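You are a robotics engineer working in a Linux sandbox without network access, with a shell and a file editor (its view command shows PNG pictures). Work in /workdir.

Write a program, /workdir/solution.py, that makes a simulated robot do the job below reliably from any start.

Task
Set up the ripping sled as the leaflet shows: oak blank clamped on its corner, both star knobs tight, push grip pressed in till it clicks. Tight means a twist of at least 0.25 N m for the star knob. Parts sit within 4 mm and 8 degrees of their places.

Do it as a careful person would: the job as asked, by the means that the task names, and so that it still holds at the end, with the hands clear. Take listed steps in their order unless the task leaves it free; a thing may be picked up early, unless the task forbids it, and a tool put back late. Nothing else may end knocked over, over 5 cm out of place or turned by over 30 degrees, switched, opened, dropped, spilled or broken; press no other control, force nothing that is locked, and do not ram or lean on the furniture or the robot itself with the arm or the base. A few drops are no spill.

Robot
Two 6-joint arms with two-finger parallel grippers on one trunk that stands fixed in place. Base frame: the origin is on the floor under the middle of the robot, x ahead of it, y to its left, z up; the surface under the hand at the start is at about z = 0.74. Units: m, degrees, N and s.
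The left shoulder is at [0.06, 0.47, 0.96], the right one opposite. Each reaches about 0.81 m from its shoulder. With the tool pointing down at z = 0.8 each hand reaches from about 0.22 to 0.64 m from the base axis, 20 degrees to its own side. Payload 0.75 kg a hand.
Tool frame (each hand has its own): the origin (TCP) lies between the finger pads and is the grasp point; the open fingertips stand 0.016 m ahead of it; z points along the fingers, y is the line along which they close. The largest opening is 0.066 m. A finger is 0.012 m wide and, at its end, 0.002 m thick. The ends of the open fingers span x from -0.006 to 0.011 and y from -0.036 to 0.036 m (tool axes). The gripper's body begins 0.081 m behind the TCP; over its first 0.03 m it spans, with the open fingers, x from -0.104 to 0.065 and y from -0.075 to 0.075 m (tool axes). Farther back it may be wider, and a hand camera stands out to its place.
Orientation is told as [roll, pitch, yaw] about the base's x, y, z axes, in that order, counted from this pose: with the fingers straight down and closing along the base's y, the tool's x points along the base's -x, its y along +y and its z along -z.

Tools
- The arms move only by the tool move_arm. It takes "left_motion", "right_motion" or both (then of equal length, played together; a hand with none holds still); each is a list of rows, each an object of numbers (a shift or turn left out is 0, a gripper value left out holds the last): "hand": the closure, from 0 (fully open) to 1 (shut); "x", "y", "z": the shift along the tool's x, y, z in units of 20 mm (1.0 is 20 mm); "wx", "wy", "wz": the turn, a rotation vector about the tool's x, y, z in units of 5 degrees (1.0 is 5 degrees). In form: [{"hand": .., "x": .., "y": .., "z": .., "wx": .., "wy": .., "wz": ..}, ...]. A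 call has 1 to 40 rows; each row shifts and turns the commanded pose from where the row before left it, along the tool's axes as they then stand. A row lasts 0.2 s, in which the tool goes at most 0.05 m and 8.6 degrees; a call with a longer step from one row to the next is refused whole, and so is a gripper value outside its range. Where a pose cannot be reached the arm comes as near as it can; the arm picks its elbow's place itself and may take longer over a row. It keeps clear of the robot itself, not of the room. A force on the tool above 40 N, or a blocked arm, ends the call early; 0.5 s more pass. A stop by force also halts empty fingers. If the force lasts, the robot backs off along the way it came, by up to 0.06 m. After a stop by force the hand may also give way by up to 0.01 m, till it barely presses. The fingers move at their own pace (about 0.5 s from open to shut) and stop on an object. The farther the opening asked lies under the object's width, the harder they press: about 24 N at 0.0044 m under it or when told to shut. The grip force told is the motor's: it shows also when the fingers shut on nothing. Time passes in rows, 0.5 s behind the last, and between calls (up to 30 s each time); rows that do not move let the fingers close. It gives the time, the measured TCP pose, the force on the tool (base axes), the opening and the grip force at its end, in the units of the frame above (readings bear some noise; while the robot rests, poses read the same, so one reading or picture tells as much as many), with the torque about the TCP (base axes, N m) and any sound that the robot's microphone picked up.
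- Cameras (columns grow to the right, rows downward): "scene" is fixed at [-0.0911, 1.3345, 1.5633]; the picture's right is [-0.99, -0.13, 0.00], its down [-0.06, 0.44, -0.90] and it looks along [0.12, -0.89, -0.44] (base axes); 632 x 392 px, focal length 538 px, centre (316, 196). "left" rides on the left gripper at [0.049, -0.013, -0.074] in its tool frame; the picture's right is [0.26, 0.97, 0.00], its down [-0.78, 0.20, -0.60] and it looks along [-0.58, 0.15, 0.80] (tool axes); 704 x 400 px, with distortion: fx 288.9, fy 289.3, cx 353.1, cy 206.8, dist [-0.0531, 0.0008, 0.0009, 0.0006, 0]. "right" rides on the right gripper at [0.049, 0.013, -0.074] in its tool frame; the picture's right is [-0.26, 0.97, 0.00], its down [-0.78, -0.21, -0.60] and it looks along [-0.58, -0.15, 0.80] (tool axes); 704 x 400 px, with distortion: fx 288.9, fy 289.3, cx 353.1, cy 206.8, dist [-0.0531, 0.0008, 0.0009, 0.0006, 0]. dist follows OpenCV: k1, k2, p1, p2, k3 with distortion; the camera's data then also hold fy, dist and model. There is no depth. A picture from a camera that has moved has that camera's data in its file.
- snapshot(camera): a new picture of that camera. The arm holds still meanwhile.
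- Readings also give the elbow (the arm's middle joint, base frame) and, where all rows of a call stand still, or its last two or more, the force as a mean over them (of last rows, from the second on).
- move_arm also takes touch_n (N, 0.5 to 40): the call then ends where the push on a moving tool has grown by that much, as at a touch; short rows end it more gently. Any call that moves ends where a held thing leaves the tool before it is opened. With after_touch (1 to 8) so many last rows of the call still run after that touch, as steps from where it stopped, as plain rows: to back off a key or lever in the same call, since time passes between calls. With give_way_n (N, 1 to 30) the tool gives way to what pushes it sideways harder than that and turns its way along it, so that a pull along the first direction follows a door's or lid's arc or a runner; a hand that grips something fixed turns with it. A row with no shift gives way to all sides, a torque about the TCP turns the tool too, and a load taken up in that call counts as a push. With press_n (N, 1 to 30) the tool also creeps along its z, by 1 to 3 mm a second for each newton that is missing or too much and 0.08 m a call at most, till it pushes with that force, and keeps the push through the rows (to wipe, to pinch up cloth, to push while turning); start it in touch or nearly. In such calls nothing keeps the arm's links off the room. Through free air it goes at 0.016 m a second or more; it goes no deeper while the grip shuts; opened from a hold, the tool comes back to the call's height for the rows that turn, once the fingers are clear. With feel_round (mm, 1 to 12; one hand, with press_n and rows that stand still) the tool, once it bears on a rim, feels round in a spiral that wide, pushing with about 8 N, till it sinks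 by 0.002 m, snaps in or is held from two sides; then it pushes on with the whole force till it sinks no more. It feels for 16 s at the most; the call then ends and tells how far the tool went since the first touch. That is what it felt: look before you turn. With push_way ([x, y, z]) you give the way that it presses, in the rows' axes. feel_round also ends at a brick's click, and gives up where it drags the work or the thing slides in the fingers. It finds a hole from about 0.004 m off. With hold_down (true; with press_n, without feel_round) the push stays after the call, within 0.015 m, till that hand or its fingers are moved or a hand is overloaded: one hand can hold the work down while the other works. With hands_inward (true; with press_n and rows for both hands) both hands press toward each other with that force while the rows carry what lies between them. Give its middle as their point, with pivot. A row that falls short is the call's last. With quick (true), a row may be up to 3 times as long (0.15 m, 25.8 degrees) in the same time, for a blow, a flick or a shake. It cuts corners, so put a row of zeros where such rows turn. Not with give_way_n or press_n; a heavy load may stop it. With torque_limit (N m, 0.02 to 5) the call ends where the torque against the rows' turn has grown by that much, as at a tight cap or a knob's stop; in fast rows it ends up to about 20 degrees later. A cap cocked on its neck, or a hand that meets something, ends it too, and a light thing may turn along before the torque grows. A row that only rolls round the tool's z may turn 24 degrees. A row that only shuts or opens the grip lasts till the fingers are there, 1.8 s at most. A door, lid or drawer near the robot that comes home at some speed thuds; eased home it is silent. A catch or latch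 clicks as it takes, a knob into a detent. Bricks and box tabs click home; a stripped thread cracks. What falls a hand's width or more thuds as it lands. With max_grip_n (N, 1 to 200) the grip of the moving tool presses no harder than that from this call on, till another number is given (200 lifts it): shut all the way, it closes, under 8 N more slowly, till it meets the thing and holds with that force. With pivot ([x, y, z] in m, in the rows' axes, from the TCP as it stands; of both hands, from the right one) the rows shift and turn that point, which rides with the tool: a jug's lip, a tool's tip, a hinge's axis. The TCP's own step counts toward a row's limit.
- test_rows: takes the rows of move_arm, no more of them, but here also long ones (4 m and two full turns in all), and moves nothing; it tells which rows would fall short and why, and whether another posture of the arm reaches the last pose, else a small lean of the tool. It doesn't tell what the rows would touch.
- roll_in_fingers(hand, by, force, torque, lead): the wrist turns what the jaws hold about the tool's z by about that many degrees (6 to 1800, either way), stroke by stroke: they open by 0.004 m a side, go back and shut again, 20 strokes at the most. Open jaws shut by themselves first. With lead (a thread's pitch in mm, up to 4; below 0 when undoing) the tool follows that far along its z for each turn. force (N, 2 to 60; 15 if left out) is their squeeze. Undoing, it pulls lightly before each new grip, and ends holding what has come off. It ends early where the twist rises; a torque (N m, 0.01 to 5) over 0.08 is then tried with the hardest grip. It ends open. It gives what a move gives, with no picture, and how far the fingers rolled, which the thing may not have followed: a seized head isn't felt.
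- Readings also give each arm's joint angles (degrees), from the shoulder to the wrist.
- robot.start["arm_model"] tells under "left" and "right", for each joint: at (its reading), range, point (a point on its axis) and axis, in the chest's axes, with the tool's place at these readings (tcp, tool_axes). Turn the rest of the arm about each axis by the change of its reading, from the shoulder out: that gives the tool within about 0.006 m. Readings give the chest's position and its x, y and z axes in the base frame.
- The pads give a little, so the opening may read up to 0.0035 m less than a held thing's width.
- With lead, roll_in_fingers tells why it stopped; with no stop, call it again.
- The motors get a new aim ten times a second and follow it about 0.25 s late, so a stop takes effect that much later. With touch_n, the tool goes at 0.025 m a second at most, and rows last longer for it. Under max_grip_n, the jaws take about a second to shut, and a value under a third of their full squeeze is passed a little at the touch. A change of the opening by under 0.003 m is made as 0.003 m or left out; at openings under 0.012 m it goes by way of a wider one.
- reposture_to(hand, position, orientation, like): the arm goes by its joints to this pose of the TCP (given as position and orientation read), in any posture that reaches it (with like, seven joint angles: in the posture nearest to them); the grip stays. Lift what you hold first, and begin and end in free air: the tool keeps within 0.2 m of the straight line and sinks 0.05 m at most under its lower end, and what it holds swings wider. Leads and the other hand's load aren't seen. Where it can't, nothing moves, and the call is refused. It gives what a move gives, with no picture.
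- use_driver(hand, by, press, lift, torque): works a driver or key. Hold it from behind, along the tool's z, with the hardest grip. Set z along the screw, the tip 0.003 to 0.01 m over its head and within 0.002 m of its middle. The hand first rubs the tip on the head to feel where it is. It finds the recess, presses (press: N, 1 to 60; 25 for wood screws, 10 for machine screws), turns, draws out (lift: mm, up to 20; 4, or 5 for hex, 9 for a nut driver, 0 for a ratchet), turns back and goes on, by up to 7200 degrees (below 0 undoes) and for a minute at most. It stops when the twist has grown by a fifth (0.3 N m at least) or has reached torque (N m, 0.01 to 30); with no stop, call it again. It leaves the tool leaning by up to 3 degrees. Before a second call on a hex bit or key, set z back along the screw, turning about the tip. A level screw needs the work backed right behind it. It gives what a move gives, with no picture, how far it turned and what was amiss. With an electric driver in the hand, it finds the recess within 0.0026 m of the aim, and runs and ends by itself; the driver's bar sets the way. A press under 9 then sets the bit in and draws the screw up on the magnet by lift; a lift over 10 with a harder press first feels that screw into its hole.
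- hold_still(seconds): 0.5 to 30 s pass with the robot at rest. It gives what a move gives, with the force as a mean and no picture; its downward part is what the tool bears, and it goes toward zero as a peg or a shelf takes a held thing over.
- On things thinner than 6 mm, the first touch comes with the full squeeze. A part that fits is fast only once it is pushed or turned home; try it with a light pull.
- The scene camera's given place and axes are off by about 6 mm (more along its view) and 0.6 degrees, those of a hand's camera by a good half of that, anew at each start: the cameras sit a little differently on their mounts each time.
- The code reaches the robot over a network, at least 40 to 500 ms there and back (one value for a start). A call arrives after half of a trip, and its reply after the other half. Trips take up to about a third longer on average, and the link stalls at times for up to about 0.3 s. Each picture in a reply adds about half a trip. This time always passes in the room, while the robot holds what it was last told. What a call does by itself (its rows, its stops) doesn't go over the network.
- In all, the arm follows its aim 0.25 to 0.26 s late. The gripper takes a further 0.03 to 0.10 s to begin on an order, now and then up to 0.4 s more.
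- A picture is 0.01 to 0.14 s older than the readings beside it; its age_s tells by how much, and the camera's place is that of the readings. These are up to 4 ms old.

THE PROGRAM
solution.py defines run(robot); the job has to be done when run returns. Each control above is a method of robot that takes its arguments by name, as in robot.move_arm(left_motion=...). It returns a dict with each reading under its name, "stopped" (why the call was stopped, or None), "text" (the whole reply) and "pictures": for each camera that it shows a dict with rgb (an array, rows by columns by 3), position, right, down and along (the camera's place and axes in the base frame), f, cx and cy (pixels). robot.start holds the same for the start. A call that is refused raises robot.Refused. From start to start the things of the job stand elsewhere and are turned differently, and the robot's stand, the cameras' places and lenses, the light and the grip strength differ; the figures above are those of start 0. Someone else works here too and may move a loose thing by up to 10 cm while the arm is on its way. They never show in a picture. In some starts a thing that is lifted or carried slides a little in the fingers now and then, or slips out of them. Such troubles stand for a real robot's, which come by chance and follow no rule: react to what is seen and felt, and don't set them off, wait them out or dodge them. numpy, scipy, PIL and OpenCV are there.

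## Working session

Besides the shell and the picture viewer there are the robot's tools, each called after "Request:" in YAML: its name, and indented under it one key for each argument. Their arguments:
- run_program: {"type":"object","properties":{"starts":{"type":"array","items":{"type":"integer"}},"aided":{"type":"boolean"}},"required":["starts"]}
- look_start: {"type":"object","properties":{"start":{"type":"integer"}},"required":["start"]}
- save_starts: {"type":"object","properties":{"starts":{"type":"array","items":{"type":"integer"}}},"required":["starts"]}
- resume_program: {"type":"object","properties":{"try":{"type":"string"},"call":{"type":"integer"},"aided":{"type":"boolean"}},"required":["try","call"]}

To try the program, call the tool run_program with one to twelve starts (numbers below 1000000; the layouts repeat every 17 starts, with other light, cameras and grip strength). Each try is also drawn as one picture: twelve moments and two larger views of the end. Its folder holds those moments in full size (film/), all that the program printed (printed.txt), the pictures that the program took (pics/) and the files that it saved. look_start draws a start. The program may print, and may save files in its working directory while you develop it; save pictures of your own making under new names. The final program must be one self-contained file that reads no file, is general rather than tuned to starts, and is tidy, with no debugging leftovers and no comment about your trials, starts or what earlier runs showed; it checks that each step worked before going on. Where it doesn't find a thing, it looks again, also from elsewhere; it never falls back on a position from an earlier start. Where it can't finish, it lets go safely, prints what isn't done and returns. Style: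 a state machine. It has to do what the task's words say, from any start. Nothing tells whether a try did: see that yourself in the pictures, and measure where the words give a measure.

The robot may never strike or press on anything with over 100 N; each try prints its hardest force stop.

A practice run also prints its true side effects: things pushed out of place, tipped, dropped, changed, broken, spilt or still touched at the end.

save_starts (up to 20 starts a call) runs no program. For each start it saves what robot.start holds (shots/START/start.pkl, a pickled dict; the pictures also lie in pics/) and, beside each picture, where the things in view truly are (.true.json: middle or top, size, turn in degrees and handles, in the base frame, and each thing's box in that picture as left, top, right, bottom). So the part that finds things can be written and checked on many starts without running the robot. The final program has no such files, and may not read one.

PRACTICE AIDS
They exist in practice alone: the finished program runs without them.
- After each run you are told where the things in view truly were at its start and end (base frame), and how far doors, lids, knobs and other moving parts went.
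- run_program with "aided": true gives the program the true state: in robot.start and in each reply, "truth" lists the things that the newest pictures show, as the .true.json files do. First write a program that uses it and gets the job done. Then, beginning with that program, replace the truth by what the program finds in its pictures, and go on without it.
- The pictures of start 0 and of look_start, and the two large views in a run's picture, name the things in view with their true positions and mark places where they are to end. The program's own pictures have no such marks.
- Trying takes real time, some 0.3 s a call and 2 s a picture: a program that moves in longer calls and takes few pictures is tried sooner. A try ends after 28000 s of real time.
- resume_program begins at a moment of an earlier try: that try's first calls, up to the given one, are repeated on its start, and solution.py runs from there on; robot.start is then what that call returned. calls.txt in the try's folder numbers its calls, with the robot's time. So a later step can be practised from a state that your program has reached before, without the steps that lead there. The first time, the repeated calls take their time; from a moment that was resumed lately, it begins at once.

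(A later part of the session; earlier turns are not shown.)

```bash
cd /workdir && ls && wc -l src/*.py
```

```text
armfit.py
base.py
build.py
cal13.py
col.py
dev.py
e1.py
ed.py
fingerfit.py
fitlib.py
jl.py
lay.py
lg.sh
lint.py
mont.py
off.py
old_h_plan.py
old_src4
old_src5
old_src6
old_src7
old_src8
partfit.py
pics
py
runs
shots
show.py
sledfit.py
sledm.py
solution.py
src
start0
t1.py
t10.py
t11.py
t12.py
t13.py
t14.py
t15.py
t16.py
t17.py
t18.py
t19.py
t2.py
t20.py
t21.py
t22.py
t23.py
t3.py
t4.py
t5.py
t6.py
t7.py
t8.py
t9.py
tfind.py
v
vis.py
x1.py
x2.py
x3.py
x4.py
x6.py
xlib.py
   109 src/a_geom.py
   131 src/b_shape.py
   174 src/c_view.py
    55 src/d_hand.py
   177 src/e_parts.py
   369 src/f_arm.py
   111 src/g_space.py
   220 src/h_find.py
   332 src/i_plan.py
   376 src/j_rig.py
   278 src/k_hands.py
   257 src/l_job.py
    40 src/z_dev.py
  2629 total
```

```bash
cd /workdir && cat src/j_rig.py
```

```text
from i_plan import *


# ---------------------------------------------------------------- the robot at the table

TABLE = 0.74
LOOK = unit([0, -0.42, 1])
# Views for the left arm: the spot from a middle, the camera's distance, and the tool's swing, tilt and roll.
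SLED_VIEWS = [(0, 0, 0.3, 0, 0, 0), (0, 0, 0.24, 30, 15, -60), (0, 0, 0.24, -30, 15, 60), (0, 0, 0.22, 0, 35, 0),
              (0, 0, 0.27, 0, 10, 100)]
TABLE_VIEWS = [(-0.18, 0.04, 0.32, 0, 0, -45), (-0.22, 0.2, 0.32, 0, -20, -20), (-0.17, 0.33, 0.32, 0, -10, 10),
               (0, 0.3, 0.32, 0, 0, 60), (0.02, 0.36, 0.32, 0, 25, 0), (0.18, 0.36, 0.32, 0, 15, 0),
               (0.18, 0.2, 0.32, 30, 15, -30), (0.17, 0, 0.32, 0, 20, -30)]
CLOSE_VIEWS = [(0, 0, 0.18, 0, 15, -60), (0, 0, 0.18, 0, 15, 50)]
NEAR_VIEWS = [(0, 0, 0.3, 0, 0, -70), (0, 0, 0.27, 0, 10, 0), (0, 0, 0.3, 0, 0, 70)]


class Lost(Trouble):
    """A thing that isn't where it was thought to be."""

    def __init__(self, thing):
        super().__init__(f"the {thing.kind.name} isn't where it was")
        self.thing = thing


def upright(turn):
    """The tool's turn with its tilt taken out."""
    axis = np.cross(turn[:, 2], -UP)
    return rot(unit(axis) * math.atan2(norm(axis), -turn[2, 2])) @ turn


class Rig:
    """Both arms and what they know of the table: how they get about, and how they look at things."""

    def __init__(self, robot):
        self.link = Link(robot)
        self.arms = self.link.arms
        self.table, self.gauge, self.sled, self.things = TABLE, None, None, []
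        self.clutter = np.full(Space.X.shape, 0.18, np.float32)
        self.bare = np.zeros(Space.X.shape, bool)
        self.remap()

    # ------------------------------------------------------------ getting about

    def chart(self, but=(), extra=()):
        standing = [thing for thing in self.things if thing.carrier not in self.arms and thing not in but]
        return Space(self.table, self.clutter, self.bare, bodies(standing) + list(extra))

    def remap(self, *but):
        self.space = self.chart(but)

    def other(self, arm):
        return self.arms[1 - self.arms.index(arm)]

    def load(self, arm):
        return next((thing for thing in self.things if thing.carrier is arm), None)

    def hull(self, arm):
        """Points all over the gripper and what it holds."""
        load = self.load(arm)
        return np.vstack([BODY_SKIN, *on_fingers(FINGER_SKIN, arm.width if load else OPEN)]
                         + ([apply(load.local, load.kind.cloud[::5])] if load else []))

    def travel(self, arm, goal, width=None):
        """Goes to these joint readings, over all that stands in the way."""
        points, ways = self.hull(arm), []
        if width is not None:
            arm.hand = 1 - width / OPEN
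        for lifts in sorted(itertools.product((0, 4, 8, 14, 22), repeat=2), key=sum):
            corners = [arm.q] + [q - [0, lift * DEG, 0, 0, 0, 0] for q, lift in zip((arm.q, goal), lifts) if lift] + [goal]
            poses = arm.pose(np.vstack([np.linspace(a, b, 3 + int(np.abs(a - b).max() / 0.04))
                                        for a, b in zip(corners, corners[1:])]))
            height = (poses[:, 2, :3] @ points.T).min(1) + poses[:, 2, 3] - self.table
            clear = np.minimum(self.space.clear(poses, points), height - 0.06)
            along = np.r_[0, np.cumsum(np.linalg.norm(np.diff(poses[:, :3] @ [0.08, 0, 0, 1], axis=0), axis=1))]
            need = np.minimum(np.minimum(clear[0] + 0.3 * along, clear[-1] + 0.3 * (along[-1] - along)), 0.03)
            ways.append(((clear - need).min() - sum(lifts) * 0.05 * MM, corners))
            if (clear - need).min() > -3 * MM:
                break
        if max(way[0] for way in ways) < -6 * MM: say("   tight travel", max(way[0] for way in ways) / MM)  #dev
        arm.move(*max(ways, key=lambda way: way[0])[1][1:])

    def park(self, arm):
        goal = arm.joints(frame(rot_z(-0.3 * arm.sign) @ DOWN, arm.shoulder + [0.27, 0.02 * arm.sign, 0.09]))[0]
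        if np.abs(goal - arm.q).max() > 0.12:
            self.travel(arm, goal)

    def use(self, arm):
        """Readies one arm for work, and gets the other out of its way."""
        self.remap()
        self.park(self.other(arm))
        arm.sync()

    def vantage(self, arm, point, distance, turn):
        """Joint readings at which the camera looks at a point from about so far, the tool turned about like this."""
        options = np.array(list(itertools.product(range(-40, 41, 10), range(-30, 51, 10), (1, 1.2, 1.45, 1.75))))
        outward = rot_z(heading(point - arm.shoulder))
        poses = np.tile(np.eye(4), (len(options), 1, 1))
        poses[:, :3, :3] = outward @ spin(1, -options[:, 1] * DEG) @ outward.T @ spin(2, options[:, 0] * DEG) @ turn
        ahead = arm.seat[:3, 3] + distance * options[:, 2:] * (arm.seat[:3, :3] @ LOOK)
        poses[:, :3, 3] = point - (poses[:, :3, :3] @ ahead[..., None])[..., 0]
        q, spare = arm.joints(poses)
        fine = (spare > 0.01) & (arm.room(q) > 8 * DEG) & (self.space.clear(poses, self.hull(arm)) > 0.018)
        cost = (((options - [0, 0, 1]) / [20, 10, 0.12]) ** 2).sum(1)
        return q[fine][cost[fine].argmin()] if fine.any() else None

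    # ------------------------------------------------------------ looking

    def look(self, arm):
        picture = self.link.call("snapshot", camera=arm.side)["pictures"][arm.side]
        LOG["pics"].append(dict(n=LOG["count"], side=arm.side, q=arm.q, w=arm.width, cam=arm.camera(), seat=arm.seat, tool=arm.pose(), truth=self.link.reply.get("truth"), tag="", items=[], things=[(t.kind.name, t.pose) for t in self.things], jpg=cv2.imencode(".jpg", np.asarray(picture["rgb"])[..., ::-1], [cv2.IMWRITE_JPEG_QUALITY, 96, cv2.IMWRITE_JPEG_SAMPLING_FACTOR, cv2.IMWRITE_JPEG_SAMPLING_FACTOR_444])[1], meta={k: v for k, v in picture.items() if k != "rgb"}))  #dev
        return Sight(arm, picture).mask()

    def tour(self, arm, middle, views, spin_by=0):
        """Takes these views round a point, as far as the arm can."""
        sights, side = [], -arm.sign
        for x, y, distance, swing, tilt, roll in views:
            point = middle + [x, side * y, 0]
            turn = rot_z(heading(point - arm.shoulder) + side * swing * DEG) @ rot_y(-tilt * DEG) @ DOWN
            q = self.vantage(arm, point, distance, turn @ rot_z(side * (roll + spin_by) * DEG))
            if q is not None:
                self.travel(arm, q, None if self.load(arm) else OPEN)
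                sights.append(self.look(arm))
        return sights

    def view(self, arm, thing, turn):
        """Pictures of a resting thing from close by: of its middle, or of both ends of a long one."""
        sights, half = [], thing.kind.cloud[:, 1].max() * thing.pose[:3, 1] * 0.8
        for point in [thing.middle + half, thing.middle - half] if thing.kind is BLANK else [thing.middle]:
            q = self.vantage(arm, point, 0.165, upright(turn))
            if q is not None:
                self.travel(arm, q, OPEN)
                sights.insert(0, self.look(arm))
        sights = sights or self.tour(arm, thing.middle, NEAR_VIEWS[1:2])
        if not sights:
            raise Trouble(f"there is no way to look at the {thing.kind.name}")
        return sights

    def assembly(self):
        """The sled and the parts that sit snugly in it, as one shape."""
        shape = Shape()
        shape.join(SLED.shape, np.eye(4), 1)
        for thing in self.things:
            if thing.snug:
                shape.join(thing.kind.shape, thing.local, 3)
        return shape

    def lock(self, sight, reach):
        """The sled's match in a picture, within so many millimetres of its place; None if it isn't plain to see."""
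        cov, shape, pose = 4 * self.gauge.doubt(sight), self.assembly(), self.sled.pose
        others = bodies([thing for thing in self.things if not thing.snug], self.sled)
        others.append((GRIPPER, self.other(sight.arm).pose()))
        match = fit([(sight.view, sight.camera, others)], shape, pose, cov, (5, 3, 2, 1.2, 0.8, 0.8))
        if reach and match.count > 20 and (match.score < 0.64 or cov[3, 3] > DEG ** 2):
            wide = roam(sight, shape, pose, cov + spread(5, 5, 0, 0, 0, 3), others, reach)
            say("   roamed", match.score, "->", wide.score, wide.count, gap(pose, wide.pose) / U6)  #dev
            match = wide if wide.merit > max(match.merit + 0.04, 0.56) and wide.count > 80 else match
        say("   sled", match.score, match.count, gap(pose, match.pose) / U6)  #dev
        return match if match.merit > 0.54 else None

    def fix(self, sight, reach=0):
        """Corrects the sled's place and the arm's errors by a picture; gives the sled's pose as that one shows it."""
        self.gauge.loosen(0.5 * MM, 0.2 * DEG)
        match = self.lock(sight, reach)
        if match is None:
            return None
        shown("fix", (SLED, match.pose))  #dev
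        moved = gap(self.sled.pose, match.pose)
        if norm(moved[:2]) > 3 * MM or abs(moved[5]) > DEG:
            self.gauge.loosen(norm(moved[:2]), abs(moved[5]))
        seen = inv(sight.camera) @ match.pose
        self.gauge.learn([(sight.arm, sight.q, seen, match.info)])
        return sight.camera @ seen

    def regain(self, arm):
        """Finds the sled again from farther off."""
        for view in NEAR_VIEWS:
            for sight in self.tour(arm, self.sled.pose[:3, 3], [view]):
                if self.fix(sight, 42) is not None:
                    return self.remap()
                match = find_sled(sight, self.assembly(), self.table, spread(20, 20, 1, 0.3, 0.3, 8))
                if match.score > 0.58 and match.count > 150:
                    self.gauge.move(match.pose)
                    self.fix(sight)
                    return self.remap()
        raise Trouble("the sled isn't to be seen")

    def locate(self, thing, sights):
        """Sets a resting thing's pose by pictures from close by, the newest first."""
        kind, others, widths = thing.kind, bodies(self.things, thing), (6, 4, 2, 1.2, 0.8)
        square = squared(kind, thing.pose, self.table)
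        prior = thing.pose if square is None else square
        shifts = np.array([shift(x, y) for x in np.arange(-9, 10, 3) * MM for y in np.arange(-9, 10, 3) * MM])
        scores = scan(sights[0].view, kind.shape, inv(sights[0].camera) @ prior, inv(prior) @ shifts @ prior, 9)
        starts, match = [prior] + peaks(scores, shifts @ prior, 2, 4 * MM), NO_MATCH
        if square is not None:
            match = best(lay_over(kind, start, resting(kind, start, 3, 4, 0.5, 0.2), sights, others, widths) for start in starts)
        if kind.leans or match.score < 0.66:
            askew = best(lay_over(kind, start, resting(kind, start, 3, 4, 3, 6), sights, others, widths)
                         for start in starts + [thing.pose])
            say("   askew", match.score, askew.score, gap(prior, askew.pose) / U6)  #dev
            match = askew if askew.merit > match.merit + 0.04 else match
        say("   locate", kind.name, match.score, match.count, gap(prior, match.pose) / U6)  #dev
        shown("locate", (kind, match.pose))  #dev
        if match.merit < 0.45:
            raise Lost(thing)
        thing.place(match.pose, thing.carrier)

    def behold(self, thing, sight):
        """Sets a held thing's pose in the fingers by a picture."""
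        kind, others, prior = thing.kind, bodies(self.things, thing), thing.pose
        pad = inv(thing.local) @ shift(*PAD)
        cov = adjoint(pad) @ spread(1.2, 0.6, 1.2, 2, 5, 2) @ adjoint(pad).T
        slides = np.array([pad @ frame(rot_y(a * DEG), mm(x, 0, z)) @ inv(pad)
                           for a in range(-36, 37, 6) for x in range(-12, 13, 3) for z in range(-9, 13, 3)])
        scores = scan(sight.view, kind.shape, inv(sight.camera) @ prior, slides, 11, 100)
        stayed, *slid = [lay_over(kind, prior @ slide, cov, [sight], others, (6, 4, 2, 1.2, 0.8, 0.8))
                         for slide in [np.eye(4)] + peaks(scores, slides, 3, 4 * MM)]
        match = best([stayed] + [match for match in slid if match.score > max(stayed.score + 0.1, 0.58)
                                 and match.evidence > stayed.evidence + 10])
        say("   behold" if match is stayed else "   SLID", kind.name, match.score, match.count, gap(prior @ pad, match.pose @ pad) / U6, [round(m.score, 2) for m in [stayed] + slid])  #dev
        shown("behold", (kind, match.pose))  #dev
        if match.merit > 0.42:
            thing.place(match.pose, thing.carrier)

    def witness(self, thing, goal):
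        """Sets a long held thing's pose by the other hand's picture of its end and the sled, which it hides from its own."""
        holder, arm, reach = thing.carrier, self.other(thing.carrier), thing.kind.cloud[:, 1].max()
        end = min(apply(goal, [(0, reach, 0), (0, -reach, 0)]), key=lambda point: norm(point - arm.shoulder))
        hand = [(GRIPPER, holder.pose())]
        self.space = self.chart(extra=hand + [(thing.kind.shape, thing.pose)])
        arm.sync()
        for sight in self.tour(arm, end, [(0, 0, 0.18, 0, 0, -45)]):
            sled = self.fix(sight, 21)
            if sled is None:
                self.regain(arm)
                break
            match = best(lay_over(thing.kind, thing.pose @ shift(y=y), spread(2, 3, 2, 1.5, 2, 1.5), [sight],
                                  bodies(self.things, thing) + hand, (6, 4, 2, 1.2, 0.8, 0.8)) for y in mm(0, -5, 5, -10, 10))
            say("   witness", match.score, match.count, gap(thing.pose, match.pose) / U6, "z", (match.pose - thing.pose)[:3, 3] / MM)  #dev
            shown("witness", (thing.kind, match.pose))  #dev
            if match.merit > 0.5:
                thing.place(self.sled.pose @ inv(sled) @ match.pose, holder)
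        self.remap()

    def observe(self, thing, seated):
        """Looks at a held part and its seat, which is given in the sled's frame; gives the seat as the hand will find it."""
        sight, sled = self.look(thing.carrier), None
        self.behold(thing, sight)
        if thing.kind is BLANK:
            self.witness(thing, self.sled.pose @ seated)
        else:
            sled = self.fix(sight, 9)
        return (self.sled.pose if sled is None else sled) @ seated

    def is_seated(self, arm, thing, seated):
        """Looks at a part that was let go in its seat, which is given in the sled's frame, and notes where it truly is."""
        self.use(arm)
        kind, sights = thing.kind, self.view(arm, thing, arm.pose()[:3, :3])
        if self.fix(sights[0], 21) is None:
            self.regain(arm)
        for again in (False, True):
            sights = sights + self.tour(arm, thing.middle, CLOSE_VIEWS) if again else sights
            goal, others = self.sled.pose @ seated, bodies(self.things, thing)
            snug = lay_over(kind, goal, resting(kind, goal, 0.7, 2, 0.3, 0.5), sights, others, (3, 2, 1.2, 0.8))
            free = best(lay_over(kind, start, spread(2, 2, 2, 4, 4, 4), sights, others, (6, 4, 2, 1.2, 0.8))
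                        for start in (goal, thing.pose, shift(z=8 * MM) @ goal))
            say("   SEATED?", kind.name, snug.score, snug.count, gap(goal, snug.pose) / U6, "free", free.score, gap(goal, free.pose) / U6)  #dev
            shown("seated", (kind, (snug if snug.merit > free.merit - 0.1 else free).pose))  #dev
            for match in (snug, free):
                off = gap(goal, match.pose)
                if match.merit > max(0.42, free.merit - 0.1) and norm(off[:3]) < 3.2 * MM and norm(off[3:]) < 7 * DEG:
                    thing.place(match.pose, self.gauge, kind in (VEE, STOP, GRIP, POST, BLANK))
                    return True
            if free.merit > (0.45 if again else max(0.58, snug.merit + 0.22)):
                thing.place(free.pose)
                return False
        raise Lost(thing)

    # ------------------------------------------------------------ looking round

    def overview(self, arm):
        """A picture that shows the sled, and the sled's pose in it."""
        for x, y in ((0.48, 0), (0.45, 0.15), (0.45, -0.15), (0.6, 0), (0.35, 0)):
            for sight in self.tour(arm, np.array([x, y, self.table]), [(0, 0, 0.39, 0, 0, -45)]):
                match = find_sled(sight, SLED.shape, self.table, spread(20, 20, 15, 4, 4, 8))
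                if match.score > 0.66 and match.count > 250:
                    return sight, match.pose
        raise Trouble("the sled isn't to be seen")

    def calibrate(self):
        """Finds the sled, and from views of it, how far the arms and their cameras are from their readings."""
        sightings, taken = [], []
        for arm in self.arms:
            self.use(arm)
            first, pose = self.overview(arm)
            if arm is self.arms[0]:
                level = frame(rot_z(heading(pose[:3, 0])), [*pose[:2, 3], self.table]) @ SLED.rests[0]
                self.gauge = Gauge(self.arms, level)
                self.sled = Thing(SLED, level, self.gauge)
                self.things = [self.sled]
                self.clutter[np.hypot(Space.X - level[0, 3], Space.Y - level[1, 3]) < 0.33] = 0.1
                self.remap()
            sights = [first] + self.tour(arm, self.sled.pose[:3, 3], SLED_VIEWS)
            arm.seat, score = find_mount([sight.unmask().view for sight in sights[:3]], arm.width, arm.seat)
            say("mount", arm.side, score)  #dev
            count = 0
            for sight in sights:
                match = self.lock(sight.mask(), 42)
                if match and match.score > 0.68 and match.count > 60:
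                    sightings.append((arm, sight.q, inv(sight.camera) @ match.pose, match.info))
                    self.gauge.learn(sightings, afresh=True)
                    count += 1
            if count < 3 or score < 0.55:
                raise Trouble(f"the {arm.side} camera couldn't be set by the sled")
            taken += sights + self.tour(arm, self.sled.pose[:3, 3], TABLE_VIEWS)
        for sight in taken:
            match = self.lock(sight, 0) if all(sight.q is not q for _, q, _, _ in sightings) else None
            if match and match.score > 0.72 and match.count > 150:
                sightings.append((sight.arm, sight.q, inv(sight.camera) @ match.pose, match.info))
        self.gauge.learn(sightings, afresh=True)
        self.gauge.anchor()
        self.table = (self.sled.pose @ inv(SLED.rests[0]))[2, 3]
        say("errors", [arm.errors[5:11] / DEG for arm in self.arms], "sled", self.sled.pose[:3, 3] / MM)  #dev
        return taken

    def lacking(self, kind):
        return kind.count - sum(thing.kind is kind for thing in self.things)

    def take_stock(self, sights):
        """Adds the things that these pictures show on the table and that aren't known yet."""
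        for kind in KINDS:
            for ways in (kind.rests[:2 if kind is WASHER else 1], kind.rests[1:]):
                if self.lacking(kind):
                    seeds = seeds_for(kind, ways, sights, self.table, self.things, self.lacking(kind))
                    self.add(find(kind, seeds, sights, self.things, self.lacking(kind)))

    def add(self, found):
        self.things += found
        self.clutter[footprints(found, self.table, 0.015)] = 0

    def map_table(self, sights):
        """Notes what else stands on the table, and the bare table among the kit."""
        heights, bare = carve(sights, self.table, self.things)
        self.clutter = heights * ~(footprints(self.things, self.table, 0.012) & (heights < 0.03))
        among = np.zeros(heights.shape, np.uint8)
        corners = np.argwhere(footprints(self.things, self.table, 0.008))[:, ::-1].astype(np.int32)
        cv2.fillConvexPoly(among, cv2.convexHull(corners), 1)
        self.bare = (bare | footprints(self.things[1:], self.table, 0.012)) & (cv2.dilate(among, np.ones((13, 13))) > 0)
        self.remap()

    def comb(self, kind, spot, sights):
        """Looks by its outline alone for a thing of this kind round a spot, on the table and on the sled."""
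        seeds = []
        for x, y in itertools.product(np.arange(-1, 2) if kind is not WASHER else np.arange(-2, 3), repeat=2):
            at = np.r_[spot[:2] + 0.05 * np.array([x, y]), self.table]
            inside = (np.abs(apply(inv(self.sled.pose), at)[:2]) - mm(65, 150)).max()
            seeds += [(way, shift(*at[:2], self.table + floor), 24 * MM) for way in kind.rests[:1 if kind is WASHER else 4]
                      for floor in [0] * int(inside > -0.025) + [21 * MM] * int(inside < 0.025)]
        self.add(find(kind, seeds, sights, self.things, 1, 0.54))

    def seek(self, kind, spot, rounds):
        """Looks for a missing thing round the spot where it was last, and then all over the table."""
        sights, middle = [], self.sled.pose[:3, 3] if spot is None else np.r_[spot[:2], self.table]
        near, far = sorted(self.arms, key=lambda arm: norm(arm.shoulder - middle))
        for arm, point, views in ((near, middle, NEAR_VIEWS), (far, middle, NEAR_VIEWS[1:2]),
                                  (near, self.sled.pose[:3, 3], TABLE_VIEWS), (far, self.sled.pose[:3, 3], TABLE_VIEWS)):
            self.use(arm)
            sights += self.tour(arm, point, views, (0, 35, -35)[rounds % 3])
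            count = self.lacking(kind)
            self.take_stock(sights)
            if self.lacking(kind) == count and point is middle:
                self.comb(kind, middle, sights)
            if self.lacking(kind) < count:
                return True
        return False
```

```bash
cd /workdir && cat src/l_job.py
```

```text
from k_hands import *


# ---------------------------------------------------------------- the job

def pair(kind, x, y, z, depth, **more):
    return [Seat(kind, x, side * y, z, depth, **more) for side in (1, -1)]


def leaflet():
    """The leaflet's steps in their order, each with its seats."""
    return [pair(VEE, -32, 70, -8, 8), pair(STOP, -32, 129, -14, 14), [Seat(GRIP, 38, 0, -12.8, 13)],
            pair(POST, 44, 70, -13, 13), [Seat(BLANK, -32, 0, 29, 30, roll=45)], pair(BAR, 10, 70, 50, 26),
            pair(WASHER, 10, 70, 66, 10, ease=4), pair(KNOB, 10, 70, 67.5, 8.5, ease=7.3, sweep=4)]


# Where to aim beside a seat's middle, try after try, in millimetres.
ROSETTE = mm((0, 0), (0, 0), (0, 1.3), (0, -1.3), (1.3, 0), (-1.3, 0))


class Job:
    """The state machine. Each state is a method that gives the next one."""

    MOST_TROUBLES = 10
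    MOST_STATES = 900

    def __init__(self, robot):
        self.rig, self.steps = Hands(robot), leaflet()
        self.foreman = Foreman(self.rig, self.steps)
        self.plan, self.seat, self.trouble, self.missed = Plan(), None, None, None
        self.troubles = self.doubts = self.tries = self.searches = 0

    def run(self, state):
        for _ in range(self.MOST_STATES):
            say(state.__name__.upper(), "t", round(LOG.get("clock", 0)))  #dev
            keep(self, state)  #dev
            try:
                state = state()
            except Trouble as trouble:
                say("TROUBLE", trouble)  #dev
                self.trouble, self.troubles = trouble, self.troubles + 1
                state = self.recover if self.troubles <= self.MOST_TROUBLES else None
            if state is None:
                break
        self.finish()

    def open_seats(self):
        return next(filter(None, ([seat for seat in step if not seat.done] for step in self.steps)), [])

    def survey(self):
        """Finds the sled, sets the arms by it, and finds the parts and what else stands on the table."""
        sights = self.rig.calibrate()
        self.rig.take_stock(sights)
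        self.rig.map_table(sights)
        return self.choose

    def choose(self):
        """Settles what is to be done next."""
        seats, foreman = self.open_seats(), self.foreman
        if not seats:
            return None
        self.seat, self.tries = next((seat for seat in seats if seat.thing), seats[0]), 0
        if self.seat.thing:
            return self.click if self.seat.kind is GRIP else self.tighten if self.seat.tight else self.screw
        if self.missed or not foreman.loose(self.seat.kind):
            return self.seek
        self.plan = foreman.rescue() or foreman.deliver(seats) or foreman.unblock(foreman.loose(self.seat.kind))
        if self.plan is None:
            self.plan = Plan()
            raise Lost(foreman.loose(self.seat.kind)[0])
        tell_plan(self.plan)  #dev
        return self.fetch

    def seek(self):
        """Looks for a part that is missing."""
        kind, spot = self.missed or (self.seat.kind, None)
        self.missed, self.searches = None, self.searches + 1
        if not self.rig.seek(kind, spot, self.searches - 1):
            raise Trouble(f"a {kind.name} isn't to be found")
        return self.choose

    def fetch(self):
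        """Takes the part up."""
        plan = self.plan
        self.foreman.shunned.append(plan.thing.pose @ plan.hold.grasp)
        if self.rig.take(plan.thing, plan.hold, self.doubts > 1):
            self.doubts = 0
            return self.carry
        self.foreman.shunned.pop()
        self.doubts += 1
        return self.choose

    def carry(self):
        """Brings the part over its goal; plans anew if it has slid in the fingers or the sled has moved."""
        rig, plan = self.rig, self.plan
        thing, hold, sled = plan.thing, plan.hold, rig.sled.pose
        over = shift(z=plan.seat.depth if plan.seat else 0)
        sight = rig.hover(thing, hold, over @ plan.target)
        if plan.seat and thing.kind is not BLANK and rig.fix(sight, 21) is None:
            rig.regain(hold.arm)
            rig.hover(thing, hold, over @ rig.sled.pose @ inv(sled) @ plan.target)
        if plan.seat:
            plan.target = rig.sled.pose @ inv(sled) @ plan.target
        slid = gap(hold.shut, inv(thing.local))
        if norm(slid[3:]) > 7 * DEG or norm(slid[:3]) > 5 * MM or norm(gap(sled, rig.sled.pose)[:2]) > 8 * MM:
            hold.grasp = hold.shut = inv(thing.local)
            hold.cost = 0.0
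            seats = next(step for step in self.steps if step[0].kind is thing.kind)
            planner = self.foreman.planner(thing)
            other = planner.way([hold], plan.seat) if plan.seat else planner.indirect([hold], seats[0])
            if other.hold:
                self.plan = other
                tell_plan(self.plan)  #dev
                return self.carry
        return self.insert if plan.seat else self.set_down

    def set_down(self):
        """Puts the part on the table, to be taken anew."""
        self.rig.set_down(self.plan.thing, self.plan.hold, self.plan.target)
        return self.choose

    def insert(self):
        """Puts the part into its seat and lets go of it."""
        rig, plan = self.rig, self.plan
        thing, hold, self.seat = plan.thing, plan.hold, plan.seat
        self.seated, aside = inv(rig.sled.pose) @ plan.target, ROSETTE[self.tries % len(ROSETTE)]
        self.tries, rig.link.heard = self.tries + 1, ""
        put_in = rig.start_thread if thing.kind is KNOB else rig.insert
        if not put_in(thing, hold, plan.seat, self.seated, aside) and not (thing.kind is GRIP and rig.link.heard):
            if self.tries > len(ROSETTE):
                raise Trouble(f"the {thing.kind.name} doesn't go in")
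            hold.arm.sync()
            hold.arm.glide(shift(z=plan.seat.depth + 0.01 + (plan.target - thing.pose)[2, 3]) @ hold.arm.pose(), 0.006)
            plan.target = rig.sled.pose @ self.seated
            return self.carry
        thing.place(thing.pose, rig.gauge)
        rig.withdraw(hold)
        if thing.kind is KNOB:
            self.seat.thing = thing
            return self.screw
        return self.check

    def check(self):
        """Looks whether the part sits in its seat; if it doesn't, it counts as loose again."""
        rig, plan = self.rig, self.plan
        clicked = plan.thing.kind is GRIP and bool(rig.link.heard)
        if not rig.is_seated(plan.hold.arm, plan.thing, self.seated) and not clicked:
            raise Trouble(f"the {plan.thing.kind.name} isn't in its seat")
        self.seat.thing = plan.thing
        return self.click if plan.thing.kind is GRIP and not clicked else self.tick

    def tick(self):
        """Ticks the seat off."""
        say("DONE", self.seat.kind.name)  #dev
        self.seat.done, self.foreman.shunned = True, []
        self.troubles = self.searches = 0
        return self.choose

    def click(self):
        """Presses the push grip in till it clicks."""
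        if not self.rig.push_home(self.seat.thing, self.seat):
            raise Trouble("the push grip hasn't clicked")
        return self.tick

    def take_knob(self):
        """Takes hold of the knob on its stud for a stroke; gives the hold, the stroke's angle and the knob's axis."""
        rig, seat = self.rig, self.seat
        if seat.stroke is None:
            seat.stroke = self.foreman.planner(seat.thing).stroke(seat)
            say("STROKE", seat.stroke[0].arm.side, seat.stroke[1] / DEG, float(seat.stroke[0].cost), "tilt", math.degrees(math.acos(-seat.stroke[0].grasp[2, 2])))  #dev
        hold, angle = seat.stroke
        return hold, angle, rig.regrip(seat.thing, hold, shift(z=max(seat.height, 0)) @ seat.pose)

    def screw(self):
        """Gives the knob one stroke."""
        rig, seat = self.rig, self.seat
        hold, angle, point = self.take_knob()
        hold.arm.bear(2, point)
        went = rig.orbit(hold.arm, point, angle, 0.02, 2, **({"torque_limit": 0.2} if seat.height < 0.7 * PITCH else {}))
        seat.turned += went
        say("   turned", seat.turned / DEG)  #dev
        rig.release(hold)
        if seat.height < -seat.ease:
            raise Trouble("the star knob doesn't get tight")
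        return self.tighten if went < angle - 4 * DEG else self.screw

    def tighten(self):
        """Turns the knob on till it is tight. The other knob, if that was tight before, is then tried once more."""
        rig, seat = self.rig, self.seat
        hold, _, point = self.take_knob()
        went, twist = rig.tighten(hold.arm, point)
        seat.turned += went
        say("   TWIST", twist, "after", went / DEG, "in all", seat.turned / DEG)  #dev
        rig.release(hold)
        if twist < 1.6 * TIGHT:
            return self.screw
        rig.leave()
        if seat.height > 3 * MM:
            raise Trouble("the star knob binds before it is down")
        for twin in self.steps[-1]:
            twin.done = twin.done and seat.tight
        seat.tight = True
        return self.tick

    def recover(self):
        """Gets the hands free after a trouble, and forgets a thing that was lost."""
        rig, trouble = self.rig, self.trouble
        if rig.sled is None or len(rig.things) == 1:
            return self.survey
        lost = trouble.thing if isinstance(trouble, Lost) else None
        for arm in rig.arms:
            arm.sync()
            load = rig.load(arm)
            if load and (load is lost or arm.width < 4 * MM):
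                lost = load
            elif load:
                arm.glide(shift(z=0.03) @ arm.pose(), 0.008)
                self.plan.hold.grasp, self.plan.hold.cost = inv(load.local), 0.0
                plan = self.foreman.planner(load).indirect([self.plan.hold], self.seat if self.seat.kind is load.kind else
                                                           next(step[0] for step in self.steps if step[0].kind is load.kind))
                self.plan, self.tries = plan if plan.hold else self.plan, 0
                return self.carry
            elif arm.hand > 0.9 and arm.width > 4 * MM:
                arm.grip(min(arm.width + 12 * MM, OPEN))
        if lost in rig.things and not (lost is self.seat.thing and self.seat.turned > 4 * math.pi):
            self.missed = lost.kind, lost.middle
            rig.things.remove(lost)
            for step in self.steps:
                for seat in step:
                    if seat.thing is lost:
                        seat.thing, seat.done, seat.tight = None, False, False
        rig.leave()
        return self.choose

    def finish(self):
        """Lets go of all, takes the hands away, and tells what isn't done."""
        rig = self.rig
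        try:
            for arm in rig.arms:
                if rig.load(arm):
                    rig.lower(rig.load(arm), shift(z=rig.table), 0)
                    rig.load(arm).place(rig.load(arm).pose)
                if arm.hand > 0.9:
                    arm.grip(min(arm.width + 12 * MM, OPEN))
            rig.leave()
            for arm in rig.arms:
                rig.park(arm)
        except Trouble as trouble:
            print("The hands couldn't be taken away:", trouble)
        undone = [seat.kind.name for step in self.steps for seat in step if not seat.done]
        print(f"Not done: {', '.join(undone)} ({self.trouble})" if undone else "The sled is set up.")


def run(robot):
    return debug(robot)  #dev
    job = Job(robot)
    job.run(job.survey)
```

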